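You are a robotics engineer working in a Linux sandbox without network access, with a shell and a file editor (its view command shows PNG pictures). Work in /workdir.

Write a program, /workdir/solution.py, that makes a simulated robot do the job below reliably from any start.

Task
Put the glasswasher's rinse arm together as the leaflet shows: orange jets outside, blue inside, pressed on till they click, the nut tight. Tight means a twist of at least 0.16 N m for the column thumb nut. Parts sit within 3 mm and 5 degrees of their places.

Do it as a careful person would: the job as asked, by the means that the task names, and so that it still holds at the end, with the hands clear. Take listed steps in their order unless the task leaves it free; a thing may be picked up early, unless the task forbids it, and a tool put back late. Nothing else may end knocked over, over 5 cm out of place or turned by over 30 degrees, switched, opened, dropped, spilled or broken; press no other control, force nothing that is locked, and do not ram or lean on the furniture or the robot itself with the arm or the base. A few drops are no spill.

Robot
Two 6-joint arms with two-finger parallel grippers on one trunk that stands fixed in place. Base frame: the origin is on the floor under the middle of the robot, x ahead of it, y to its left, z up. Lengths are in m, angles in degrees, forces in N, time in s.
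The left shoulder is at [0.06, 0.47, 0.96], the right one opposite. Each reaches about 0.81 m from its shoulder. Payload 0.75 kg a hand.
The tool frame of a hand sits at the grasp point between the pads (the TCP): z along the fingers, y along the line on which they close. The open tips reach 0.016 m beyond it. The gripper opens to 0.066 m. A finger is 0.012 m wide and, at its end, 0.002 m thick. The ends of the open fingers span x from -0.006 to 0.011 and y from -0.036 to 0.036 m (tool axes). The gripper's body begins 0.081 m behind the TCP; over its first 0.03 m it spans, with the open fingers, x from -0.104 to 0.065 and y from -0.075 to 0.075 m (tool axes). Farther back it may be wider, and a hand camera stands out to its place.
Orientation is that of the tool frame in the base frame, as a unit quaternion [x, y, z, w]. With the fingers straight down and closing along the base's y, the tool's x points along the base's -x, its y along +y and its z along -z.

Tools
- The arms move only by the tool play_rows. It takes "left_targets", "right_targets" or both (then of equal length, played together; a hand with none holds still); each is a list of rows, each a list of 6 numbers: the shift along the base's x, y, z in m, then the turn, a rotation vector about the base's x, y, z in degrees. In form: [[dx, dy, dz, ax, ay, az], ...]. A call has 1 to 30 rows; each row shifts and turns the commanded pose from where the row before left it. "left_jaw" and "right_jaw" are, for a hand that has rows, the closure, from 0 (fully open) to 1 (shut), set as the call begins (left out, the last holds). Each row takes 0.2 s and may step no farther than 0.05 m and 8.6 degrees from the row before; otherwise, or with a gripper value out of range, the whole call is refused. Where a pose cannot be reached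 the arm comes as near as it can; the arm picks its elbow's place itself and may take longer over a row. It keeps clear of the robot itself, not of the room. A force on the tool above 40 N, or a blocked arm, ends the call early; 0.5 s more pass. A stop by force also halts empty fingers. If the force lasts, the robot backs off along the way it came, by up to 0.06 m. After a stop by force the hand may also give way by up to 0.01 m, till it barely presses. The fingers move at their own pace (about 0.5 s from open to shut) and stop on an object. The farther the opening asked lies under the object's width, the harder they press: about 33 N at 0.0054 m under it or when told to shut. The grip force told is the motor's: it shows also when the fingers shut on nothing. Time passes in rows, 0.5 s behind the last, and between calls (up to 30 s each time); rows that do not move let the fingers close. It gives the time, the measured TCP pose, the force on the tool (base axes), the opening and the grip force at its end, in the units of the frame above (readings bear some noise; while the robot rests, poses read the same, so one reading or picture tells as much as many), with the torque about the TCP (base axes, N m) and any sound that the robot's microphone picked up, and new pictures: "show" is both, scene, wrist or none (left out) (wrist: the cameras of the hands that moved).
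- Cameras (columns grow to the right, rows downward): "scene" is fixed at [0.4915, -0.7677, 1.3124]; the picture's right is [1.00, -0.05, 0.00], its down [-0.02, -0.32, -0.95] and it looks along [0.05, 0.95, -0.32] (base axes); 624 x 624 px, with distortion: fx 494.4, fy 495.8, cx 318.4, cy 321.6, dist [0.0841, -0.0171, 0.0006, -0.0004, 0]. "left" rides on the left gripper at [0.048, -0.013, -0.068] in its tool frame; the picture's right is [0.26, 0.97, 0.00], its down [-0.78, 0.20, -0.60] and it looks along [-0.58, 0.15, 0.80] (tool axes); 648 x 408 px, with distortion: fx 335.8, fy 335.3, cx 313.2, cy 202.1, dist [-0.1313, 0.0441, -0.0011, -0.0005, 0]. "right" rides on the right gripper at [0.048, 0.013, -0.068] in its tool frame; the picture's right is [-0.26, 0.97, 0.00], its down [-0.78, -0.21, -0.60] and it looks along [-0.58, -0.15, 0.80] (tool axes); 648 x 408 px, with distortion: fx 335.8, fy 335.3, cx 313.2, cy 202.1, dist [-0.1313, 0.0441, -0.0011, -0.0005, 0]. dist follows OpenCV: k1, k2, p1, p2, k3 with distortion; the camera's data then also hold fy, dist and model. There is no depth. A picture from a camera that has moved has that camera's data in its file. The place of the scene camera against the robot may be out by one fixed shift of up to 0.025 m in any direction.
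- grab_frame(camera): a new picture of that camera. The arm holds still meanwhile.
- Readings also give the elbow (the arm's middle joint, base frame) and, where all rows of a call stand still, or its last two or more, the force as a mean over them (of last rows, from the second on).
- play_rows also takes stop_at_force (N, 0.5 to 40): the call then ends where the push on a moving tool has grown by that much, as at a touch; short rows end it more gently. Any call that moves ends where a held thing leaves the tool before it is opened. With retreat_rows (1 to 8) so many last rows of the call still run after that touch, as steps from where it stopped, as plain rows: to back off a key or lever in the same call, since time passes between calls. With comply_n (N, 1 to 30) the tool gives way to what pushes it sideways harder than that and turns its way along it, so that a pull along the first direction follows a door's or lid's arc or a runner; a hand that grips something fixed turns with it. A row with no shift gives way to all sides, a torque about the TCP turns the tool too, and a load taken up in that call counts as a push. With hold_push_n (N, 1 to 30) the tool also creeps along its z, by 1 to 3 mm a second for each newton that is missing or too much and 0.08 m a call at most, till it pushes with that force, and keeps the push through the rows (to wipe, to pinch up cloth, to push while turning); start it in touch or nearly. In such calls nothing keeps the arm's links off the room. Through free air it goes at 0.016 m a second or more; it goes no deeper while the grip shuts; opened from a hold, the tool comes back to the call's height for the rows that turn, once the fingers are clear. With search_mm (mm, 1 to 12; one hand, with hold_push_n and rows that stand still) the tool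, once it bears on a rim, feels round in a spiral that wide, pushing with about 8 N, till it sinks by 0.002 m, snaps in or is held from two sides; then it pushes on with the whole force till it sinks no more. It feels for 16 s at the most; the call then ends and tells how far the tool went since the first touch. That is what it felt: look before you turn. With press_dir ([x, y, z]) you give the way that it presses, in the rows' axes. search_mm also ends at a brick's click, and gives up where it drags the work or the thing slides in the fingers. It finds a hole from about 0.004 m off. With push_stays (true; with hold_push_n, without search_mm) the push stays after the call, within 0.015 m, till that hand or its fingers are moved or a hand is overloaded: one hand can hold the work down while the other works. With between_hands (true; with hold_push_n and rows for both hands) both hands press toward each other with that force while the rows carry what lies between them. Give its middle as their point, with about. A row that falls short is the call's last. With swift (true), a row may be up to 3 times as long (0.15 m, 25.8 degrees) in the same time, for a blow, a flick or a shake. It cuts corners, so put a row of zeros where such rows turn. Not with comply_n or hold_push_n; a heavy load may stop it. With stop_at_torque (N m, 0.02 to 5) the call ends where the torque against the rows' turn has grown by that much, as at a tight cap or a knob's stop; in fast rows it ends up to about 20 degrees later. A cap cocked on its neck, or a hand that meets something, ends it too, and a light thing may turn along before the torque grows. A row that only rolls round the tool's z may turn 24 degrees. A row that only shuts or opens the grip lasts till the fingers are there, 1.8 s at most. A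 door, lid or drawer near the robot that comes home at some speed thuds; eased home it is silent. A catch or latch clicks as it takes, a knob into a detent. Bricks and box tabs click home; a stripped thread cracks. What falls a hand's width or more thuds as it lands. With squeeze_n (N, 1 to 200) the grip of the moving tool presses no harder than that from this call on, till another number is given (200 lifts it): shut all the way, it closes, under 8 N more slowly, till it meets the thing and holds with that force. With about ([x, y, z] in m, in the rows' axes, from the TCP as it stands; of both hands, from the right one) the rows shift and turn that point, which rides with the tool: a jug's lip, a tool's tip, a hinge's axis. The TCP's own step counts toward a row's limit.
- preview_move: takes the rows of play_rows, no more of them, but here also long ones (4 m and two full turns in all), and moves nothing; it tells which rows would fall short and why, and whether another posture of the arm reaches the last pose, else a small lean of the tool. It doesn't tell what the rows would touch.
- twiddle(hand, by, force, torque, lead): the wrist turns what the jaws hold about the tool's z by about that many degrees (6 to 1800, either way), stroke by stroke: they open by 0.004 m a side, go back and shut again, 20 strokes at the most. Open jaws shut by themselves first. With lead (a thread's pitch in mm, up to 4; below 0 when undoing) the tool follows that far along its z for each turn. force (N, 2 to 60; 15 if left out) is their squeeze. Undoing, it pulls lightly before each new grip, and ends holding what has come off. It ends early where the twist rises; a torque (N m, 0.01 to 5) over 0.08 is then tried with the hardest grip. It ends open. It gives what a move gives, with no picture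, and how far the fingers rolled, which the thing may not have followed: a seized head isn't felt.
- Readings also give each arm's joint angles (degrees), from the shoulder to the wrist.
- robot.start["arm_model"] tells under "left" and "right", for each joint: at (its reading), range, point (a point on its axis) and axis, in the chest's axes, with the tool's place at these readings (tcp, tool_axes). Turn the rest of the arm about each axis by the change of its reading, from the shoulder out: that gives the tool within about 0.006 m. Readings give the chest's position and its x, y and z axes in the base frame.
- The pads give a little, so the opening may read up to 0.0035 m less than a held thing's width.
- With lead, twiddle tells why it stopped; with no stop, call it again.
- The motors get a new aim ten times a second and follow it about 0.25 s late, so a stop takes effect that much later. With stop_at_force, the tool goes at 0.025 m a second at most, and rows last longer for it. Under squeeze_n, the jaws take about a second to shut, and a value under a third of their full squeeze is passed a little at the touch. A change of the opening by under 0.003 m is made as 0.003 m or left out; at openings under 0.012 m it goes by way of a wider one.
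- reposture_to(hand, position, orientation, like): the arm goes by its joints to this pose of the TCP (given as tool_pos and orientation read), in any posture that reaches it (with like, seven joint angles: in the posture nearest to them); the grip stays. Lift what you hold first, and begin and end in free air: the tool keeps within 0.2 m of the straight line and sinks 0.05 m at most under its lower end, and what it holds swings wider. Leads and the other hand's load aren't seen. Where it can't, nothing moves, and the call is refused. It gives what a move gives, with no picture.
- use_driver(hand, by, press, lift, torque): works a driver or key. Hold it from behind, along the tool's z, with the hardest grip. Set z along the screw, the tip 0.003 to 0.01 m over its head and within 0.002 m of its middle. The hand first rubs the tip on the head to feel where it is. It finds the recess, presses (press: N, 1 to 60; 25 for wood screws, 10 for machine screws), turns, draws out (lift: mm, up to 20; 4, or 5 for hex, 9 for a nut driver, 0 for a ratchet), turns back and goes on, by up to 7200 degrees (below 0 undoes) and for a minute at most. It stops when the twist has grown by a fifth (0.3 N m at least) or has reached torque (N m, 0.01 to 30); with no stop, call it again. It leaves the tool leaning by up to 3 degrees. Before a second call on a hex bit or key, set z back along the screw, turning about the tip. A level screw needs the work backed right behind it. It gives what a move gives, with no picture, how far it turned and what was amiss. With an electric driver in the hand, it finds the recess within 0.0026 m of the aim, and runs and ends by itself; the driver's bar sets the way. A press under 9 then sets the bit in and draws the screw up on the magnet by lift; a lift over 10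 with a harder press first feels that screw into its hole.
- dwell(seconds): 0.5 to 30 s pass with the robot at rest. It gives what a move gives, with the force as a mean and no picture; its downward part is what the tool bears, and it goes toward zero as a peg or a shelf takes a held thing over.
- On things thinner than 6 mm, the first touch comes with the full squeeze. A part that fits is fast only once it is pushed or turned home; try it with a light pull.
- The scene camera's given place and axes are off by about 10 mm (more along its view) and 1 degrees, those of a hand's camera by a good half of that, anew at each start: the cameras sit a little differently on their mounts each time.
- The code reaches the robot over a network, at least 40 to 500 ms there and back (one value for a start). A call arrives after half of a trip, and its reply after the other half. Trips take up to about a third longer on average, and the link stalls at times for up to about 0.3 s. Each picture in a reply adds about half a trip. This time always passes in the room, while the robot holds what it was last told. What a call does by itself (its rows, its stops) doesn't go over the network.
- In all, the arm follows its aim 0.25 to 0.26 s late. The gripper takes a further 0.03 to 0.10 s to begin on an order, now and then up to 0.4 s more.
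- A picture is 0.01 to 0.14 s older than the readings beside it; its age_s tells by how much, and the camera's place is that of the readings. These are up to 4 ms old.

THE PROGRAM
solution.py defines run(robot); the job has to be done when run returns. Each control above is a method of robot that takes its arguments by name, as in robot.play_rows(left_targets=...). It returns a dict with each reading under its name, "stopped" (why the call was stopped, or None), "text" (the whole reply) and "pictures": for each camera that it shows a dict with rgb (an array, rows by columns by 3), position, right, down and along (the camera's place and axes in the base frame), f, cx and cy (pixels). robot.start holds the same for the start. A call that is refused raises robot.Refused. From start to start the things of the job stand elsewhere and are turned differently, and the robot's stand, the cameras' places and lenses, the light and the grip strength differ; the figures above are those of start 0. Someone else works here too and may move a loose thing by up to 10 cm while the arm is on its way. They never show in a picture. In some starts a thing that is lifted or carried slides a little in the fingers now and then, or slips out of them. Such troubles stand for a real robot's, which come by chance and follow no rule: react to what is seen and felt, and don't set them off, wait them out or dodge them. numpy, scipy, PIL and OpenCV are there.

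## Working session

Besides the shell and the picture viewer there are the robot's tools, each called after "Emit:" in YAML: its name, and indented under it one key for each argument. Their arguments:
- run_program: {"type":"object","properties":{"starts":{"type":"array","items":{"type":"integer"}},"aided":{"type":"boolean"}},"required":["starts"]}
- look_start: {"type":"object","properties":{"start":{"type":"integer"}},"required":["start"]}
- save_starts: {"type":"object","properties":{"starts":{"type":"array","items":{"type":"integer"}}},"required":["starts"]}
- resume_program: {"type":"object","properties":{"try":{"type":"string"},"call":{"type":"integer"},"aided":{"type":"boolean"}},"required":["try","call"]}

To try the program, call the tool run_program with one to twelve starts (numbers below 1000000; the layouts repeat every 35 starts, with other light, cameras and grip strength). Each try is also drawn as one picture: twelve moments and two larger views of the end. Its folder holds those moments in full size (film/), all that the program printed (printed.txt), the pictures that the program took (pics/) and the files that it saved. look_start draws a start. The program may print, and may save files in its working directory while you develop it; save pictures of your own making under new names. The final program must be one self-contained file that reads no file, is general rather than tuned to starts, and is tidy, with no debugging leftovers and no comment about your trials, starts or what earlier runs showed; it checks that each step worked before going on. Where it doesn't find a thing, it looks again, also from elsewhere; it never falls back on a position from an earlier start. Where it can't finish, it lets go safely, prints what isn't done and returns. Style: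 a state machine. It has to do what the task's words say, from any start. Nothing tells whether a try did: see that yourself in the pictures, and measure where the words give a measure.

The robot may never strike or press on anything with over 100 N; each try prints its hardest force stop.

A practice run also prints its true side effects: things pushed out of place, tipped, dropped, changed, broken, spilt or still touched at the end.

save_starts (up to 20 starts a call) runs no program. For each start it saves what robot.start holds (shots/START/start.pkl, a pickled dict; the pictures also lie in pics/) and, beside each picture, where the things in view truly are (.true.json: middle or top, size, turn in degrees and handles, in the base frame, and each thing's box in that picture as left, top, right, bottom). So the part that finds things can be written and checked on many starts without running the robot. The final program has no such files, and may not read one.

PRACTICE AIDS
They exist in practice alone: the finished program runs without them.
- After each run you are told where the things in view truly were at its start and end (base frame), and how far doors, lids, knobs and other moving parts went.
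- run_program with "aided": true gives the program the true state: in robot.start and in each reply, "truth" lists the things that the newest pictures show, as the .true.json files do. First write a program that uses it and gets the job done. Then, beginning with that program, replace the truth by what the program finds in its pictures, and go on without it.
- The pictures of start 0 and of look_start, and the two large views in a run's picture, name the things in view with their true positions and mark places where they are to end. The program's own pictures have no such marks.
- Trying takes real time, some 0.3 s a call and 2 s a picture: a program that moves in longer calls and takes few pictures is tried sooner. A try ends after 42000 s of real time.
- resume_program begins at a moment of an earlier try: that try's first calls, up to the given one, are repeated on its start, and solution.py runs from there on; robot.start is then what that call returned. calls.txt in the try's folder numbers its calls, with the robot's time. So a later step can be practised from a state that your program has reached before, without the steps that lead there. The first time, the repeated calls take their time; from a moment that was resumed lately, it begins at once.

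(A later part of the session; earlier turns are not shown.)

```bash
cd /workdir && cat src/00_head.py src/70_planning.py
```

```text
"""Puts the glasswasher's rinse arm together as the leaflet shows."""
import collections
import functools
import itertools
import math

import cv2
import numpy as np
from scipy.optimize import least_squares
from scipy.spatial.transform import Rotation

cv2.setNumThreads(1)
MM = 0.001
DEG = math.pi / 180


# ------------------------------------------------------------------ keeping clear of things

def finger_points(corners):
    """Points on both fingers while they are shut, and the way that each moves as they open."""
    return np.vstack(both_fingers(corners, 0)), np.repeat([-0.5, 0.5], len(corners))


def along_finger(fractions):
    sections = np.vstack([FINGER_TIP + t * (FINGER_KNUCKLE - FINGER_TIP) for t in fractions])
    return np.vstack([sections, (sections[::2] + sections[1::2]) / 2])


def box_points(middle, size, tilt=0):
    """Points over the faces of a box, at most 20 mm apart; its middle and size are in mm, its tilt is about y."""
    grid = np.array(list(itertools.product(*(np.linspace(-1, 1, math.ceil(edge / 20) + 1) for edge in size))))
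    return (grid[np.abs(grid).max(1) == 1] * size / 2 @ rot_y(tilt * DEG).T + middle) * MM


def body_points():
    """The hand behind its fingers: their rail, a housing on one side, the camera on the other, and the wrist."""
    points = np.vstack([box_points((0, 0, -86), (40, 152, 20)), box_points((-87, 0, -114), (48, 46, 30), 25),
                        box_points((-42, 0, -115), (40, 36, 20)), box_points((46, 0, -82), (40, 54, 20)),
                        box_points((0, 0, -170), (60, 60, 100))])
    return points, np.zeros(len(points))


HAND_POINTS = (body_points(), finger_points(along_finger((0, 0.1, 0.2))),
               finger_points(np.vstack([along_finger(np.linspace(0.33, 1, 6)), FINGER_ROOT])))
# Margins are kept beside and below the hand's body, its fingertips and the rest of its fingers. Those below zero
# let the sloping fingers graze what they pass. Spare is how much wider than a part the fingers open.
TRANSIT = np.array([(22, 15), (14, 12), (14, 12)]) * MM
Room = collections.namedtuple('Room', 'spare margins')
ROOMY = Room(16 * MM, np.array([(16, 12), (4, -2), (6, 3)]) * MM)
TIGHT = Room(9 * MM, np.array([(8, 5), (2, -3), (3, 0)]) * MM)
SNUG = Room(6 * MM, np.array([(6, 4), (0, -3), (0, 0)]) * MM)
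GRAZING = Room(5 * MM, np.array([(6, 4), (-2, -3), (0, 0)]) * MM)
WEDGING = Room(5 * MM, np.array([(6, 4), (-6, -4), (-4, 0)]) * MM)
# Pairs of the least room that a grasp must have and the room that it should have, from the usual to the last resort.
ROOMS = [(TIGHT, ROOMY), (GRAZING, SNUG), (WEDGING, GRAZING)]


def arm_chunks(side, q):
    """Convex sets of points that cover a hand and its forearm, with room to spare."""
    tool, joints, _ = chain(side, q)
    box = np.array(list(itertools.product((-1, 1), repeat=3)))
    body, tips, fingers = (carry(tool, points) for points, _ in HAND_POINTS)
    forearm = np.linspace(joints[4], joints[2], 5)
    groups = [(np.vstack([tips, fingers]), 0.02), (body, 0.02)] + [(pair, 0.06) for pair in zip(forearm, forearm[1:])]
    return [(np.array(points)[:, None] + spare * box).reshape(-1, 3) for points, spare in groups]


class Obstacles:
    """A map of how high things stand."""

    def __init__(self, heights):
        self.heights = heights
        self.widened = {}

    def with_arm(self, side, q):
        """The same map with an arm in it."""
        heights = self.heights.copy()
        stamp(heights, arm_chunks(side, q), frame())
        return Obstacles(heights)

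    def under(self, points, aside=0.0):
        """The greatest height within some distance of each point; the least, if that distance is below zero."""
        cells = round(aside / CELL)
        if cells not in self.widened:
            kernel = cv2.getStructuringElement(cv2.MORPH_ELLIPSE, (2 * abs(cells) + 1,) * 2)
            self.widened[cells] = (cv2.erode if cells < 0 else cv2.dilate)(self.heights, kernel)
        return self.widened[cells][cells_of(points)]

    def clear(self, tools, openings, margins, load=None):
        """For each tool pose, whether the hand and its load (points in tool axes) keep these margins."""
        groups = list(zip(HAND_POINTS, margins))
        if load is not None:
            groups.append(((load, np.zeros(len(load))), margins[1]))
        openings = np.broadcast_to(openings, len(tools))
        clear = np.ones(len(tools), bool)
        for (points, spread), (aside, below) in groups:
            local = np.c_[points, np.ones(len(points)), spread].astype(np.float32)
            for batch in np.array_split(np.flatnonzero(clear), clear.sum() // 2000 + 1):
                axes = np.dstack([tools[batch, :3], tools[batch, :3, 1] * openings[batch, None]]).astype(np.float32)
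                world = local @ axes.transpose(0, 2, 1)
                clear[batch] = (world[..., 2] > self.under(world, aside) + below).all(1)
        return clear


def find_route(hand, goal, obstacles, opening, load=None):
    """Corners in joint space of a free way to the goal, rising first and coming down last; None if there is none."""
    def clear(a, b, margins):
        way = np.linspace(a, b, 2 + int(np.abs(b - a).max() / (1.5 * DEG)))
        return obstacles.clear(np.array([hand.pose_at(q) for q in way]), opening, margins, load).all()

    rises = np.radians([0, 3, 6, 10, 15, 22])
    starts, ends = ([a for a in rises if clear(lifted(q, a), lifted(q, a), TRANSIT)] for q in (hand.q, goal))
    for up, down in sorted(itertools.product(starts, ends), key=lambda pair: sum(pair) + max(pair)):
        if clear(lifted(hand.q, up), lifted(goal, down), TRANSIT):
            return [lifted(hand.q, up)] * int(up > 0) + [lifted(goal, down)] + [goal] * int(down > 0)
    return None


# ------------------------------------------------------------------ ways to hold the parts

TURNS = np.radians(np.arange(0, 360, 15))
FLIP = frame(rot_x(math.pi))


def hold_of(pitch, past, x=3.4, height=0.0, twist=0.0):
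    """A part's pose in the tool frame. The fingers lean against its axis by pitch and reach past its middle (mm)."""
    axes = attitude(twist * DEG, pitch * DEG)
    return inverse(frame(axes, UP * height * MM - axes @ [x * MM, 0, FINGER_TIP[0, 2] - past * MM]))


def pitch_of(hold):
    """How far the fingers lean against the axis of the part that they hold."""
    return np.arctan2(-hold[..., 0, 2], -hold[..., 2, 2])


class Grips:
    """The ways to hold one shape: its poses in the tool frame, its width in each, and the turns that leave it alike."""

    def __init__(self, holds, widths, turns, pitches, flips=False, twist=90):
        self.holds = np.array(holds)
        self.widths = np.broadcast_to(np.array(widths) * MM, len(holds))
        self.alike = np.array([frame(rot_z(a)) @ flip for a in turns for flip in [np.eye(4), FLIP][:1 + flips]])
        self.pitches, self.flips, self.twist = np.radians(pitches), flips, twist * DEG

    def tools(self, poses, holds):
        """The tool's pose for each pose of the part, each hold and each turn."""
        return poses[:, None, None] @ self.alike @ np.linalg.inv(holds)[:, None]

    def mountable(self, holds, spare=0.0):
        pitch, twist = pitch_of(holds), np.arcsin(np.clip(np.abs(holds[..., 1, 0]), 0, 1))
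        upright = (pitch > self.pitches[0] - spare) & (pitch < self.pitches[1] + spare)
        return upright & (np.abs(holds[..., 1, 2]) < 0.3) & (twist <= self.twist + spare)


def shallow_hold(pitch, **where):
    """A hold on something flat, which keeps the fingertips above what it lies on."""
    return hold_of(pitch, np.interp(abs(pitch), [0, 30, 45, 60, 90], [3.2, 1.7, 1.7, 3, 5]), **where)


def washer_grips(width):
    return Grips([shallow_hold(p) for p in np.arange(-82.5, 91, 7.5)], width, TURNS, (-31, 38), flips=True)


ALL_PITCHES = np.arange(-172.5, 181, 7.5)
END_TO_END = [frame(rot_x(a * DEG), [3.4 * MM, 0, 11 * MM]) for a in (-90, 90)]
ASTRIDE_BAR = [hold_of(p, 7.7, height=16, twist=t) for p in np.arange(-22.5, 38, 7.5) for t in (-20, 0, 20)]
ABOVE_BAR = [shallow_hold(p, height=22.6, twist=t) for p in range(-45, 46, 15) for t in range(45, 136, 15)]
GRIPS = {
    COLUMN: Grips([hold_of(p, 8, height=52) for p in np.arange(-30, 38, 7.5)], 14.6, TURNS, (-31, 38)),
    RING: washer_grips(34),
    COLLAR: washer_grips(25.8),
    ARM: Grips(ASTRIDE_BAR + ABOVE_BAR, 42, (0, math.pi), (-23, 38), twist=25),
    JET: Grips([hold_of(p, 5.2) for p in ALL_PITCHES] + END_TO_END, [16] * len(ALL_PITCHES) + [20, 20], TURNS, (-53, 23)),
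    NUT: Grips([hold_of(p, 5) if p else hold_of(0, 5.7, x=0.4) for p in ALL_PITCHES], 29.6, TURNS, (-1, 1))}


# ------------------------------------------------------------------ choosing a hand and a grasp

JOINT_SPARE, COMFORT = np.radians([[3, 3, 9, 3, 1.5, 3], [10, 10, 22, 20, 7, 12]])
RESTAGE = 25.0
Choice = collections.namedtuple('Choice', 'cost hand tool opening hold width seat')


def posture_costs(q):
    """Grows as joints come near the ends of their ranges; infinite where no room is left for corrections."""
    room = np.minimum(q - JOINT_MIN, JOINT_MAX - q)
    return np.where((room > JOINT_SPARE).all(-1), 10 * (np.clip(1 - room / COMFORT, 0, 1) ** 2).sum(-1), np.inf)


def travel_costs(hand, q):
    """Grows with the way to go, and near the postures in which something has just gone wrong."""
    costs = np.abs(q - hand.q).max(-1) / (80 * DEG)
    costs += sum(7 * np.exp(-(np.abs(q - other).max(-1) / (25 * DEG)) ** 2) for other in hand.shunned)
    return np.nan_to_num(costs, nan=np.inf, posinf=np.inf)


def hover_over(tools):
    """Where a hand waits above a grasp, with the place in view between its fingers."""
    return shifted(tools, 25 * MM * UP - 28 * MM * tools[..., :3, 2])


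def grasp_costs(hand, obstacles, tools, widths, others, slack=0.0, rooms=ROOMS[0]):
    """What each tool pose costs a hand, and how far it may open there.

    The function others gives further poses that it must be able to take on its way there.
    """
    shape, (least, ample) = tools.shape[:-2], rooms
    tools, widths = tools.reshape(-1, 4, 4), np.broadcast_to(widths, shape).ravel()
    costs, openings = np.full(len(tools), np.inf), widths + least.spare
    live = np.flatnonzero((np.abs(tools[:, 2, 1]) < 0.5) & (tools[:, 2, 2] < -0.49))
    costs[live] = posture_costs(hand.joints_for(tools[live]))
    live = live[np.isfinite(costs[live])]
    for further in others(tools[live]):
        costs[live] = np.maximum(costs[live], posture_costs(hand.joints_for(further)))
    live = live[np.isfinite(costs[live])]
    live = live[obstacles.clear(tools[live], openings[live], least.margins + slack)]
    live = live[np.all([obstacles.clear(way, openings[live], least.margins) for way in others(tools[live])], 0)]
    roomy = obstacles.clear(tools[live], widths[live] + ample.spare, ample.margins + slack)
    openings[live[roomy]] = widths[live[roomy]] + ample.spare
    total = np.full(len(tools), np.inf)
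    total[live] = costs[live] + 6 * ~roomy + 6 * (1 + tools[live, 2, 2]) + 25 * np.abs(tools[live, 2, 1])
    return total.reshape(shape), openings.reshape(shape)


class Seat:
    """Where a part belongs: its pose there, how far it slides down to it, and what it slides onto."""
    GAP = 20 * MM
    SLACK = np.array([(0, 7), (0, -3), (0, -3)]) * MM

    def __init__(self, pose, slide, spigot=None, cost=0.0):
        self.pose, self.slide, self.spigot, self.cost = pose, slide, spigot, cost

    def lookout(self, hand, tools, shape):
        """The tool's pose above the seat and to one side, so that the part doesn't hide what it goes onto."""
        pitch = np.arcsin(-tools[..., 2, 0, None]) / DEG
        ahead, aside = np.interp(pitch, [-52, -30, 0, 15, 38], [35, 22, 24, 14, -3]), 0
        if shape is ARM:
            ahead, aside = -10 - 1.37 * pitch, -55 * np.sign(hand.mount[1, 3])
        offset = aside * tools[..., :3, 1] - ahead * unit(tools[..., :3, 0] * [1, 1, 0])
        return shifted(tools, UP * (self.slide + self.GAP) + offset * MM)


def stage_poses(shape, board, obstacles):
    """Poses in which a part could be laid down on free spots of the board or just in front of it, and their costs."""
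    xs, ys = np.linspace(-0.26, 0.26, 14), np.r_[-BOARD_SIZE[1] / 2 - 0.031, np.linspace(-0.102, 0.08, 5)]
    spots = carry(board.pose, [(x, y, 0) for x in xs for y in ys])
    off_board = board.beyond(spots) > 0
    spots[:, 2] = np.where(off_board, TABLE, BOARD)
    free = obstacles.under(spots, min(shape.radius, 0.02) + 0.012) < spots[:, 2] + 2 * MM
    ways = [(frame(), 0)]
    if shape in (JET, NUT):
        ways += [(frame(lying(math.pi / 2, a)), 20 * (shape is NUT)) for a in TURNS[::1 if shape is JET else 3]]
    if shape in (RING, COLLAR):
        ways += [(frame(lying(40 * DEG, a)), 12) for a in TURNS[::3]]
    if shape is ARM:
        ways = [(frame(rot_z(a)), 10) for a in TURNS[:12]]
    poses = np.array([shifted(way, spots[free][k] - UP * carry(way, shape.skin)[:, 2].min())
                      for way, _ in ways for k in range(free.sum())]).reshape(-1, 4, 4)
    costs = np.concatenate([cost + 4.0 * off_board[free] for _, cost in ways])
    skin = shape.skin[::len(shape.skin) // 60 + 1]
    world = skin @ poses[:, :3, :3].transpose(0, 2, 1) + poses[:, None, :3, 3]
    fits = (world[..., 2] > obstacles.under(world, 0.01) - 2 * MM).all(1)
    return poses[fits], costs[fits]


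class Planner:
    """Finds the cheapest way to bring a part to one of its seats: at once, or by laying it down and taking it anew."""

    def __init__(self, hands, board, obstacles, shape, seats):
        self.hands, self.board, self.obstacles, self.shape, self.seats = hands, board, obstacles, shape, seats
        self.grips = GRIPS[shape]

    def at_rest(self, hand, poses, holds, widths, rooms=ROOMS[0]):
        tools = self.grips.tools(poses, holds)
        costs, openings = grasp_costs(hand, self.obstacles, tools, widths[:, None], lambda t: [hover_over(t)], 0, rooms)
        return tools, costs + 6 * np.abs(holds[:, 1, 2:3]), openings

    def at_seat(self, hand, seat, holds, widths):
        def way_there(tools):
            return [shifted(tools, UP * (seat.slide + 8 * MM)), seat.lookout(hand, tools, self.shape)]

        tools = self.grips.tools(seat.pose[None], holds)[0]
        costs, openings = grasp_costs(hand, self.obstacles, tools, widths[:, None], way_there, seat.SLACK)
        costs += seat.cost + 4 * np.clip(pitch_of(holds) / (45 * DEG) + 0.3, 0, None)[:, None] ** 2
        if self.shape is NUT:
            costs += np.nan_to_num(np.abs(hand.joints_for(tools)[..., 5] - STROKE[0]) / (10 * DEG))
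        return tools, costs, openings

    def direct(self):
        """Per hand and hold, what it costs to go straight to the best seat."""
        grips = self.grips
        can = grips.mountable(grips.holds)
        costs = np.full((len(self.hands), len(can)), np.inf)
        for row, hand in zip(costs, self.hands):
            for seat in self.seats:
                row[can] = np.minimum(row[can], self.at_seat(hand, seat, grips.holds[can], grips.widths[can])[1].min(1))
        return costs

    def staged(self):
        """The stage poses, what the rest of the way costs from each, and the same per hand and hold."""
        poses, extra = stage_poses(self.shape, self.board, self.obstacles)
        extra += 12 * np.linalg.norm(poses[:, :2, 3] - self.seats[0].pose[:2, 3], axis=1)
        grasps = np.full((len(self.hands), len(poses), len(self.grips.holds)), np.inf)
        for (h, hand), first in itertools.product(enumerate(self.hands), range(0, len(poses), 50)):
            batch = slice(first, first + 50)
            grasps[h, batch] = self.at_rest(hand, poses[batch], self.grips.holds, self.grips.widths)[1].min(2)
        onward = self.direct
        for _ in range(3):
            resting = RESTAGE + extra + (grasps + onward[:, None]).min((0, 2))
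            onward = np.minimum(self.direct, (grasps + resting[:, None]).min(1, initial=np.inf))
        return poses, resting, onward

    def best_pick(self, pose, onward, rooms):
        choices, holds, widths = [], self.grips.holds, self.grips.widths
        for hand, rest in zip(self.hands, onward):
            tools, costs, openings = (a[0] for a in self.at_rest(hand, pose[None], holds, widths, rooms))
            costs = costs + rest[:, None] + travel_costs(hand, hand.joints_for(tools))
            best = np.unravel_index(costs.argmin(), costs.shape)
            choices.append(Choice(costs[best], hand, tools[best], openings[best], holds[best[0]], widths[best[0]], None))
        return min(choices, key=lambda choice: choice.cost)

    def pick(self, pose, roughly=False, rooms=ROOMS[0]):
        """The best grasp of the part where it lies. Roughly: taking it that laying it down would always help."""
        hoped = self.best_pick(pose, np.minimum(self.direct, self.direct.min() + RESTAGE + 8), rooms)
        if roughly or not np.isfinite(hoped.cost) or self.best_pick(pose, self.direct, rooms).cost <= hoped.cost:
            return hoped
        return self.best_pick(pose, self.staged[2], rooms)

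    def place(self, hand, hold, width, may_mount):
        """The best place to bring the part that a hand holds."""
        def best_of(tools, costs, openings, seat=None):
            costs = costs + travel_costs(hand, hand.joints_for(tools))
            best = np.unravel_index(costs.argmin(), costs.shape)
            return Choice(costs[best], hand, tools[best], openings[best], hold, width, seat)

        holds, widths = hold[None], np.array([width])
        choices = [best_of(*self.at_seat(hand, seat, holds, widths), seat) for seat in self.seats if may_mount]
        if not any(choice.cost < self.direct.min() + RESTAGE + 10 for choice in choices):
            poses, resting, _ = self.staged
            if len(poses):
                tools, costs, openings = self.at_rest(hand, poses, holds, widths)
                choices.append(best_of(tools, costs + np.minimum(resting, 1000)[:, None, None], openings))
        return min(choices, key=lambda choice: choice.cost, default=None)


def cheapest(hand, obstacles, shape, pose, holds, others, extra=lambda tools: 0):
    """The best grasp, out of some holds, of a part that stays on its stand."""
    grips = GRIPS[shape]
    tools, width = grips.tools(pose[None], holds)[0], grips.widths[0]
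    costs, openings = grasp_costs(hand, obstacles, tools, width, others, Seat.SLACK)
    costs += travel_costs(hand, hand.joints_for(tools)) + extra(tools)
    best = np.unravel_index(costs.argmin(), costs.shape)
    return Choice(costs[best], hand, tools[best], openings[best], holds[best[0]], width, None)


def plan_slide(hands, obstacles, pose, shift):
    """The grasp by which the column is best slid over the board: with one finger behind its shaft."""
    choices = [cheapest(hand, obstacles, COLUMN, pose, GRIPS[COLUMN].holds,
                        lambda tools: [hover_over(tools), shifted(tools, shift), shifted(tools, shift + 0.06 * UP)],
                        lambda tools: 8 * (1 - (tools[..., :3, 1] @ unit(shift)) ** 2)) for hand in hands]
    return min(choices, key=lambda choice: choice.cost)


def swung(tools, pivot, angle):
    """The poses, turned about the upright line through a point."""
    return frame(rot_z(angle), pivot - rot_z(angle) @ pivot) @ tools


def plan_turn(hands, obstacles, pose, angle):
    """The grasp of its hub by which the mounted rinse arm is best turned through an angle."""
    def arc(tools):
        return [swung(tools, pose[:3, 3], share * angle) for share in np.linspace(0, 1, 7)]

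    def leaps(hand, tools):
        steps = np.abs(np.diff([hand.joints_for(way) for way in arc(tools)], axis=0)).max((0, -1))
        return np.where(steps < 50 * DEG, 3 * steps, np.inf)

    holds = np.array([hold for hold in ASTRIDE_BAR if pitch_of(hold) < 25 * DEG])
    choices = [cheapest(hand, obstacles, ARM, pose, holds,
                        lambda tools: [hover_over(tools), *arc(tools), shifted(arc(tools)[-1], 0.045 * UP)],
                        functools.partial(leaps, hand)) for hand in hands]
    return min(choices, key=lambda choice: choice.cost)


def plan_press(hands, obstacles, pose):
    """The best grasp of a mounted jet."""
    holds = np.array([hold_of(pitch, 5.2) for pitch in np.arange(-60, 38, 7.5)])
    choices = [cheapest(hand, obstacles, JET, pose, holds, lambda tools: [hover_over(tools)]) for hand in hands]
    return min(choices, key=lambda choice: choice.cost)


def plan_pair(hands, obstacles, poses):
    """Grasps of two mounted jets at once, by the index of their poses, the one at the longer reach first; or None."""
    reaches = [[np.linalg.norm(pose[:3, 3] - SHOULDERS[hand.side]) for hand in hands] for pose in poses]
    hands = hands if np.trace(reaches) < np.trace(reaches[::-1]) else hands[::-1]
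    choices = {}
    for k in sorted((0, 1), key=lambda k: -np.linalg.norm(poses[k][:3, 3] - SHOULDERS[hands[k].side])):
        choice = plan_press([hands[k]], obstacles, poses[k])
        if not np.isfinite(choice.cost):
            return None
        obstacles = obstacles.with_arm(choice.hand.side, choice.hand.joints_for(choice.tool))
        choices[k] = choice
    return choices


def look_pose(hands, obstacles, point, distance, earlier=(), near=None):
    """A hand and its joint readings for a steep, free view of a point, from elsewhere than some earlier eyes."""
    axes = np.array([attitude(yaw, pitch) for yaw in TURNS for pitch in np.radians([-30, -15, 0, 15, 30, 45])])
    options = []
    for hand in hands:
        ray = unit(hand.mount[:3, 2] + UP * np.interp(distance, [0.15, 0.25], [0.9, 0.2]))
        eyes = point - distance * axes @ ray
        tools = np.array([frame(a, eye - a @ hand.mount[:3, 3]) for a, eye in zip(axes, eyes)])
        q = hand.joints_for(tools)
        sight = point + np.linspace(0.15, 1, 30)[:, None] * (eyes - point)[:, None]
        costs = posture_costs(q) + 15 * (1 + (axes @ ray)[:, 2]) + travel_costs(hand, q)
        costs += 20 * (sight[..., 2] < obstacles.under(sight, 0.012)).any(1)
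        costs += np.where(obstacles.clear(tools, FULL_OPENING, TRANSIT), 0, np.inf)
        costs += sum(25 * np.exp(-(np.linalg.norm(eyes - eye, axis=1) / 0.08) ** 2) for eye in earlier)
        if near is not None:
            costs += np.nan_to_num(np.abs(q - near).max(1)) / (40 * DEG)
        options.append((costs.min(), hand, q[costs.argmin()]))
    cost, hand, q = min(options, key=lambda option: option[0])
    return (hand, q) if np.isfinite(cost) else (None, None)
```

```bash
cd /workdir && cat src/75_scene.py
```

```text
# ------------------------------------------------------------------ the job's parts and their seats

STUD_TOP = COLUMN.high
# How high each part's own origin sits on the column, or a jet's on the arm.
SEAT_HEIGHTS = {RING: 42 * MM, ARM: 47.8 * MM, COLLAR: 79 * MM, NUT: 99.3 * MM, JET: 28.2 * MM}
NUT_TRAVEL, THREAD_PITCH = 7.7 * MM, 1.25 * MM
STROKE = np.radians([-160, 160])


class Part:
    def __init__(self, name, shape, colours, spigots=()):
        self.name, self.shape, self.colours, self.spigots = name, shape, colours, spigots
        self.pose = None
        self.spigot = None
        self.mounted = self.tight = self.done = False
        self.setbacks = self.moves = self.plans = self.turns = self.screwed = 0


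class Scene:
    """What is known of the board, the parts (in the leaflet's order) and the things round them."""

    def __init__(self, hands, board):
        self.hands, self.board = hands, board
        self.column, self.arm = Part('column', COLUMN, (PALE,)), Part('rinse arm', ARM, (PALE,))
        self.parts = [self.column, Part('white ring', RING, (PALE,)), self.arm,
                      *(Part('blue jet', JET, (BLUE,), SPIGOTS[1:3]) for _ in range(2)),
                      *(Part('orange jet', JET, (ORANGE,), SPIGOTS[::3]) for _ in range(2)),
                      Part('red collar', COLLAR, (RED,)), Part('thumb nut', NUT, (PALE,))]
        self.ground = np.full((len(XS), len(YS)), TABLE, np.float32)
        self.yaw = 0.0

    def lay_ground(self, clutter):
        self.ground = clutter
        stamp(self.ground, BOARD_SHAPE.chunks, self.board.pose)
        for peg in PEGS:
            stamp(self.ground, PEG.chunks, self.board.pose @ frame(None, peg))

    def things(self, *without):
        return [(part.shape, part.pose) for part in self.parts if part.pose is not None and part not in without]

    def obstacles(self, *without, more=()):
        heights = self.ground.copy()
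        for shape, pose in [*self.things(*without), *more]:
            stamp(heights, shape.chunks, pose)
        return Obstacles(heights)

    def stack(self):
        """The column and the parts that are mounted on it."""
        return [self.column] + [part for part in self.parts if part.mounted]

    def jets(self):
        """The mounted jets by colour, the outer ones first."""
        jets = [part for part in self.stack()[::-1] if part.shape is JET]
        return [list(alike) for _, alike in itertools.groupby(jets, key=lambda jet: jet.name)]

    def assembly(self):
        """The stack as one shape, with x along the rinse arm."""
        into = inverse(frame(rot_z(self.yaw), self.column.pose[:3, 3]))
        return Shape(*(Placed(piece, carry(into, part.pose[:3, 3])) for part in self.stack() for piece in part.shape.pieces))

    def seat_of(self, shape, spigot=None, yaw=None):
        """The pose of a part on its seat, with the rinse arm pointing as it does or along a given yaw."""
        offset = [spigot, 0, SEAT_HEIGHTS[ARM] + SEAT_HEIGHTS[JET]] if shape is JET else UP * SEAT_HEIGHTS[shape]
        return frame(rot_z(self.yaw if yaw is None else yaw), self.column.pose[:3, 3]) @ frame(None, offset)

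    def mount(self, part, spigot=None):
        """Takes a part as being on its seat."""
        if part is self.arm:
            self.yaw = heading(part.pose[:3, 0])
        part.mounted, part.spigot = True, spigot
        self.restack()

    def restack(self):
        """Moves the mounted parts along with the column and the rinse arm."""
        for part in self.stack()[1:]:
            run_down = min(NUT_TRAVEL, part.screwed / (2 * math.pi) * THREAD_PITCH)
            part.pose = shifted(self.seat_of(part.shape, part.spigot), -UP * run_down)

    def seats(self, part, yaw=None):
        """Where a part may go now, or would with the rinse arm mounted along a given yaw."""
        if part.shape is JET:
            taken = [other.spigot for other in self.stack() if other is not part]
            return [Seat(self.seat_of(JET, x, yaw), ARM.high - SEAT_HEIGHTS[JET] - JET.low, x)
                    for x in part.spigots if x not in taken]
        return [Seat(self.seat_of(part.shape), STUD_TOP - SEAT_HEIGHTS[part.shape] - part.shape.low)]

    def planner(self, part, yaw=None, roughly=False):
        """The planner for a part as things are; with a yaw, as they will be by its turn if the arm points that way."""
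        seats, obstacles = self.seats(part, yaw), self.obstacles(part)
        if part is self.arm:
            costs = np.zeros(12) if roughly else self.yaw_costs(TURNS[:12])
            seats = [Seat(self.seat_of(ARM, yaw=yaw), seats[0].slide, cost=cost) for yaw, cost in zip(TURNS, costs)]
        elif yaw is not None:
            earlier = [other for other in self.parts[2:self.parts.index(part)] if other.name != part.name]
            jets = sum(self.jets(), [])
            spigots = {jet.spigot for jet in jets}.union(*(other.spigots for other in earlier))
            more = [(ARM, self.seat_of(ARM, yaw=yaw))] + [(JET, self.seat_of(JET, x, yaw)) for x in spigots]
            obstacles = self.obstacles(part, *earlier, *jets, more=more)
        return Planner(self.hands, self.board, obstacles, part.shape, seats)

    def yaw_costs(self, yaws):
        """For a full round of ways that the arm may point, what each adds to the cost of the remaining parts."""
        todo = [part for part in self.parts[3:] if part.pose is not None and not part.mounted]
        jets, bare = [part for part in todo if part.shape is JET], self.obstacles(self.arm, *sum(self.jets(), []))
        holds = GRIPS[JET].holds
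        leaning = GRIPS[JET].mountable(holds) & (pitch_of(holds) < -36 * DEG)
        costs = np.zeros(len(yaws))
        for k, yaw in enumerate(yaws):
            for part in todo:
                planner = self.planner(part, yaw)
                costs[k] += min(planner.pick(part.pose, roughly=True).cost, 150)
                for seat in planner.seats if part in jets else ():
                    single = Planner(self.hands, self.board, planner.obstacles, JET, [seat])
                    costs[k] += min(single.direct[:, leaning].min(), 150) / 2
            if jets:
                pair = plan_pair(self.hands, bare, [self.seat_of(JET, x, yaw) for x in SPIGOTS[::3]])
                costs[k] += sum(choice.cost for choice in pair.values()) if pair else 60
        costs += 0.15 * (np.roll(costs, 1) + np.roll(costs, -1))
        return costs - costs.min()

    def best_turn(self, part, rooms):
        """The angle and the grasp by which to turn the mounted arm so that a part can be taken; None if none helps."""
        angles = TURNS - math.pi
        helps = [np.isfinite(self.planner(part, self.yaw + a).pick(part.pose, True, rooms).cost) for a in angles]
        if not any(helps):
            return None
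        costs = self.yaw_costs(self.yaw + angles) + 5 * np.abs(angles) + 30 * (2 - np.roll(helps, 1) - np.roll(helps, -1))
        bare = self.obstacles(self.arm, *sum(self.jets(), []))
        for k in np.argsort(costs):
            if helps[k] and abs(angles[k]) > DEG:
                choice = plan_turn(self.hands, bare, self.arm.pose, angles[k])
                if np.isfinite(choice.cost):
                    return angles[k], choice
        return None

    def best_stand(self):
        """Where the column should stand: on its whole foot, within reach from above, and near where it is."""
        on_board = self.board.beyond(self.column.pose[:3, 3]) < 0.055
        here = self.column.pose[:3, 3] * [1, 1, 0] + UP * (BOARD if on_board else TABLE)
        shifts = np.array([(x, y, 0) for x in range(-90, 91, 5) for y in range(-90, 91, 5)]) * MM
        places, far = here + shifts, np.linalg.norm(shifts, axis=1)
        overhang = np.clip(self.board.beyond(places) + 0.06 if on_board else 0.066 - self.board.beyond(places), 0, None)
        elbows = np.fmax(*(hand.joints_for(shifted(np.tile(frame(attitude(0)), (len(places), 1, 1)), places + UP * 0.135))
                           [:, 2] for hand in self.hands))
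        stretch = np.nan_to_num(np.clip(36 - elbows / DEG, 0, None), nan=100)
        others = self.obstacles(self.column)
        way = here + np.linspace(0.2, 1, 5)[:, None, None] * shifts
        in_the_way = np.sum([(others.under(way, r) > here[2] + 3 * MM).any(0) for r in (0.06, 0.066, 0.076)], 0)
        costs = 100 * far + 5 * (far > 0) + 900 * overhang + 1.5 * stretch + 5 * in_the_way
        return places[costs.argmin()]
```

```bash
cd /workdir && sed -n 1,300p src/90_job.py
```

```text
# ------------------------------------------------------------------ the job

PECKS = np.array([(0, 0, 0), (0, 0, 0), (1.3, 0, 0), (-1.3, 0, 0), (0, 1.3, 0), (0, -1.3, 0)]) * MM
STIRS = (1.2 * MM, 2.2 * MM)
ARM_PLAY = 1.5 * DEG
NUT_GRIP = 8 * MM
TIGHT_TWIST = 0.26
MOST_SETBACKS = 8
MOST_PRESSES = 5
MOST_STEPS = 500


def aligned(tool, hold, axis, place):
    """The tool's pose, turned as little as need be, that has the held part at a place and along an axis."""
    axes = turn_onto((tool @ hold)[:3, 2], axis) @ tool[:3, :3]
    return frame(axes, place - axes @ hold[:3, 3])


def squared(shape, hold):
    """A part's pose in the tool frame, once the closing pads have brought it to the middle and squared it up."""
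    axis = hold[:3, 2]
    axes = turn_onto(axis, axis * ([0, 1, 0] if abs(axis[1]) > 0.7 else [1, 0, 1])) @ hold[:3, :3]
    middle = UP * 0.016 * (shape is ARM)
    hold = frame(axes, carry(hold, middle) * [1, 0, 1] - axes @ middle)
    return hold @ FLIP if GRIPS[shape].flips and hold[2, 2] > 0 else hold


def fit_to_mount(load):
    """Whether a part is held so that it can go onto its seat, the fingertips staying clear of what is under it."""
    shape, hold = load.part.shape, load.hold
    tips = carry(inverse(hold), np.vstack(both_fingers(FINGER_TIP, load.opening)))
    if shape is NUT and abs(hold[0, 3]) > 2.2 * MM:
        return False
    return bool(GRIPS[shape].mountable(hold, (4 if shape is NUT else 8) * DEG)) and tips[:, 2].min() > shape.low - 2 * MM


class Job(Mover):
    """The state machine. Each state is a method that returns the next state, or None at the end."""

    def __init__(self, robot):
        super().__init__(Rig(robot))
        self.part = self.hand = self.planner = self.choice = None
        self.surveys = self.presses = self.unheard = self.inspections = 0

    # ---- getting to know the place

    def survey(self):
        """Both cameras look over the board; their pictures calibrate the arms and show where the parts lie."""
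        self.surveys += 1
        if self.surveys > 3:
            return self.finish
        views = []
        for hand in self.hands:
            self.rig.take_command(hand)
        for pair in SURVEY:
            tools = [frame(attitude(*np.radians(p[3:])), p[:3] + UP * 0.01 * (self.surveys - 1)) for p in pair]
            goals = {hand: hand.joints_for(tool) for hand, tool in zip(self.hands, tools)}
            paths = {hand: hand.path_by_joints(q) for hand, q in goals.items() if not np.isnan(q).any()}
            if paths and self.rig.follow(paths, rest=2, look=True):
                views += [self.rig.view(hand) for hand in paths]
        misfit, matches = calibrate(self.hands, views) if len(views) >= 12 else (math.inf, 0)
        board = Board.find(views) if misfit < 2.5 and matches > 100 else None
        if board is None:
            for hand in self.hands:
                hand.set_errors(np.zeros(15))
            return self.survey
        scene = self.scene = Scene(self.hands, board)
        for part in sorted(scene.parts, key=lambda part: -part.shape.radius * (part.shape is not NUT)):
            find_again(part, views, scene)
        scene.lay_ground(clutter_heights(views, board, scene.things()))
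        return self.choose

    def choose(self):
        """Turns to the next part in the leaflet's order; of two jets alike, to the easier one."""
        scene = self.scene
        if self.unlatched() and all(sum(jet.done for jet in jets) == 2 for jets in scene.jets()):
            return self.press_home
        todo = [part for part in scene.parts if not part.done]
        if not todo:
            return self.inspect
        if self.part is None or self.part.name != todo[0].name:
            self.presses = 0
            for hand in self.hands:
                hand.shunned.clear()
        found = [part for part in todo if part.name == todo[0].name and part.pose is not None and not part.mounted]
        self.part = (found + todo)[0]
        if len(found) > 1:
            self.part = min(found, key=lambda part: scene.planner(part).pick(part.pose, roughly=True).cost)
        if self.part.mounted:
            return self.verify
        if self.part.pose is None:
            return self.seek
        return self.stand_column if self.part is scene.column else self.look_closely

    def look_at(self, point, distance, earlier=(), hands=None, near=None):
        """A view of a point by an empty hand, in a list; an empty list if there is no way to see it."""
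        obstacles, eyes = self.scene.obstacles(), [view.eye for view in earlier]
        empty = [hand for hand in self.hands if not hand.load]
        hand, q = look_pose(hands or empty, obstacles, point, distance, eyes, near)
        if hand is None:
            hand, q = look_pose(empty, obstacles, point, distance + 0.05, eyes)
        if hand is None:
            return []
        self.hand = hand
        return [self.travel(hand, q, look=True, opening=FULL_OPENING)]

    def seek(self):
        """Looks for a part that isn't where it was: round that place first, then all over the board and beside it."""
        part, scene = self.part, self.scene
        sweep = carry(scene.board.pose, [(x, y, 0) for x in (-0.28, -0.14, 0, 0.14, 0.3) for y in (-0.12, 0.06)])
        if part.pose is not None:
            last = part.pose[:3, 3] * [1, 1, 0] + UP * BOARD
            sweep = [last, last, last] + sorted(sweep, key=lambda point: np.linalg.norm(point - last))
        part.pose, views = None, []
        for point in sweep:
            views += self.look_at(point, WIDE, views)
            if views and find_again(part, views[-4:], scene):
                return self.choose
        part.setbacks += 2
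        raise Setback(f'the {part.name} is nowhere to be seen')

    def look_closely(self):
        part, scene = self.part, self.scene
        choice = scene.planner(part, roughly=True).pick(part.pose, roughly=True)
        near = choice.hand.joints_for(hover_over(choice.tool)) if np.isfinite(choice.cost) else None
        views = self.look_at(middle_of(part), CLOSE, hands=None if near is None else [choice.hand], near=near)
        if not (views and find_again(part, views, scene)):
            views += self.look_at(middle_of(part), CLOSE + 0.03, views)
            if not (views and find_again(part, views, scene)):
                return self.seek
        return self.pick

    # ---- taking and carrying

    def grasp(self, choice):
        """Closes the fingers on the current part; False if it isn't as expected from near."""
        part, hand = self.part, choice.hand
        self.hand = hand
        view = self.travel(hand, hand.joints_for(hover_over(choice.tool)), look=True, opening=choice.opening)
        fit = fit_from_near(part, view, self.scene)
        if fit.score < 0.45:
            return False
        tool = fit.pose @ inverse(part.pose) @ choice.tool
        part.pose = fit.pose
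        point = choice.hold[:3, 3] * (part.shape not in (ARM, COLUMN))
        self.glide(hand, shifted(tool, UP * 9 * MM))
        self.settle(hand, shifted(tool, UP * 9 * MM), 1.5 * MM, point, 3 * MM)
        self.glide(hand, tool, 0.025, free=False)
        self.settle(hand, tool, 0.8 * MM, point, 1.6 * MM, 3)
        hold = inverse(hand.pose) @ part.pose
        self.set_jaws(hand, 0)
        if abs(hand.opening - choice.width + 1.2 * MM) > 2.2 * MM:
            raise Setback(f'the fingers missed the {part.name}')
        if part.shape is not COLUMN:
            hand.load = Load(part, squared(part.shape, hold), hand.opening)
        return True

    def release(self, opening, rise):
        """Lets go and draws the hand up; returns its view from there."""
        self.let_go({self.hand: opening})
        return self.follow(self.hand, self.hand.path_up(rise), look=True)

    def stand_column(self):
        """The column is too heavy to lift. If it overhangs the board or stands too far off, it is slid."""
        column, scene = self.part, self.scene
        views = self.look_at(middle_of(column), CLOSE + 0.04, hands=self.hands[:1])
        if not (views and find_again(column, views, scene)):
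            return self.seek
        stand = scene.best_stand()
        shift = (stand - column.pose[:3, 3]) * [1, 1, 0]
        if np.linalg.norm(shift) < 12 * MM or column.moves >= 3:
            column.pose = frame(None, column.pose[:3, 3])
            column.done = True
            return self.choose
        column.moves += 1
        choice = plan_slide(self.hands, scene.obstacles(column), column.pose, shift)
        if not np.isfinite(choice.cost) or not self.grasp(choice):
            raise Setback('the column could not be gripped')
        hand = self.hand
        upright = frame(turn_onto(column.pose[:3, 2], UP) @ column.pose[:3, :3], stand)
        goal = upright @ inverse(column.pose) @ hand.pose
        self.drag(hand, goal, 9 * unit(shift) + 4 * UP)
        self.relax(hand)
        column.pose = frame(None, stand + (hand.pose - goal)[:3, 3] * [1, 1, 0])
        self.release(choice.opening + 0.01, 0.06)
        return self.stand_column

    def pick(self):
        """Takes the part up. If it is hemmed in, the rinse arm is turned aside, or the fingers make do with less room."""
        part, scene = self.part, self.scene
        self.planner = scene.planner(part)
        for rooms in ROOMS:
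            choice = self.planner.pick(part.pose, rooms=rooms)
            if np.isfinite(choice.cost):
                break
            turn = scene.arm.mounted and part.turns < 3 and scene.best_turn(part, rooms)
            if turn:
                part.turns += 1
                return functools.partial(self.turn_arm, *turn)
        else:
            raise Setback(f'no hand can take the {part.name} where it lies')
        if not self.grasp(choice):
            raise Setback(f'the {part.name} is not where it was')
        hand = self.hand
        self.glide(hand, shifted(hand.pose, UP * 10 * MM))
        fit_in_hand(hand.load, self.glide(hand, hover_over(choice.tool), look=True))
        return self.carry

    def turn_arm(self, angle, choice):
        scene, hand = self.scene, choice.hand
        self.part, scene.arm.done = scene.arm, False
        if not self.grasp(choice):
            raise Setback('the rinse arm is not where it was')
        scene.mount(scene.arm)
        steps = np.linspace(0, angle, math.ceil(abs(angle) / (5 * DEG)) + 1)[1:]
        path = hand.joints_for(np.array([swung(hand.pose, scene.arm.pose[:3, 3], step) for step in steps]))
        if not np.abs(np.diff([hand.q, *path], axis=0)).max() < 20 * DEG:
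            raise Setback('the rinse arm cannot be turned that far')
        self.follow(hand, list(path), free=False)
        scene.yaw += angle
        scene.restack()
        return functools.partial(self.verify, self.release(choice.opening, 0.045))

    def carry(self):
        """Decides, by how the part lies in the hand, whether it goes onto its seat or is laid down first."""
        part, load = self.part, self.hand.load
        self.choice = self.planner.place(self.hand, load.hold, load.opening + 1.2 * MM, fit_to_mount(load))
        if self.choice is None or not np.isfinite(self.choice.cost):
            raise Setback(f'there is no place to bring the {part.name}')
        if self.choice.seat is None:
            return self.lay_down
        return {JET: self.set_jet, NUT: self.set_nut}.get(part.shape, self.thread_on)

    def lay_down(self):
        part, hand, choice = self.part, self.hand, self.choice
        stage, load = choice.tool @ choice.hold, hand.load
        fit_in_hand(load, self.travel(hand, hand.joints_for(hover_over(choice.tool)), look=True))
        tool = aligned(choice.tool, load.hold, stage[:3, 2], stage[:3, 3])
        self.glide(hand, shifted(tool, UP * 9 * MM))
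        self.lower(hand, tool, (3 * MM, -1.5 * MM), load.hold[:3, 3])
        part.pose = plain(part.shape, self.scene.board.rest(part.shape, hand.pose @ load.hold))
        self.release(choice.opening + 4 * MM, 0.035)
        part.moves += 1
        if part.moves > 3:
            raise Setback(f'the {part.name} keeps lying awkwardly')
        return self.look_closely if self.scene.column.done else self.choose

    def look_over_seat(self, tool, seat):
        """Holds the part beside and above its seat and brings both up to date.

        Returns the view, and the state to go on with if the part can't be mounted as planned.
        """
        part, hand, scene = self.part, self.hand, self.scene
        view = self.travel(hand, hand.joints_for(seat.lookout(hand, tool, part.shape)), look=True)
        fit_in_hand(hand.load, view)
        if not fit_assembly(view, scene):
            return view, self.find_seat
        pose = tool @ hand.load.hold
        astray = np.linalg.norm((pose - scene.seat_of(part.shape, seat.spigot))[:2, 3])
        if astray < 15 * MM and fit_to_mount(hand.load) and tilt_of(pose) < 12 * DEG:
            return view, None
        return view, self.replan

    def replan(self):
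        self.part.plans += 1
        if self.part.plans % 3 == 0:
            raise Setback(f'the {self.part.name} does not line up with its seat')
        self.planner = self.scene.planner(self.part)
        return self.carry

    def find_seat(self):
        """Looks for the column with the other hand, since it isn't seen where it was."""
        scene, holder, views = self.scene, self.hand, []
        bare = len(scene.stack()) == 1
        while not views or not (find_again(scene.column, views, scene) if bare else fit_assembly(views[-1], scene, 0.11)):
            view = self.look_at(middle_of(scene.column), WIDE, views) if len(views) < 3 else []
            if not view:
                raise Setback('the column is not where it was')
            views += view
        self.hand = holder
        if bare and np.linalg.norm((scene.best_stand() - scene.column.pose[:3, 3])[:2]) > 20 * MM:
            scene.column.done, scene.column.moves = False, 0
            return self.put_aside
        return self.replan

    # ---- mounting

    def thread_on(self):
        """Slides the ring, the arm or the collar down the column."""
        part, hand, choice = self.part, self.hand, self.choice
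        _, instead = self.look_over_seat(choice.tool, choice.seat)
        if instead:
            return instead
        hold, slide = hand.load.hold, choice.seat.slide
        point = hold[:3, 3]
        tool = aligned(choice.tool, hold, UP, self.scene.seat_of(part.shape)[:3, 3])
        self.glide(hand, shifted(tool, UP * (slide + 7 * MM)))
        self.settle(hand, shifted(tool, UP * (slide + 7 * MM)), 1 * MM, point, 3 * MM)
        heights = np.r_[np.arange(slide - 7 * MM, 3 * MM, -8 * MM), -1 * MM]
        if self.lower(hand, tool, heights, point, STIRS) > max(slide - 19 * MM, 4.5 * MM):
```

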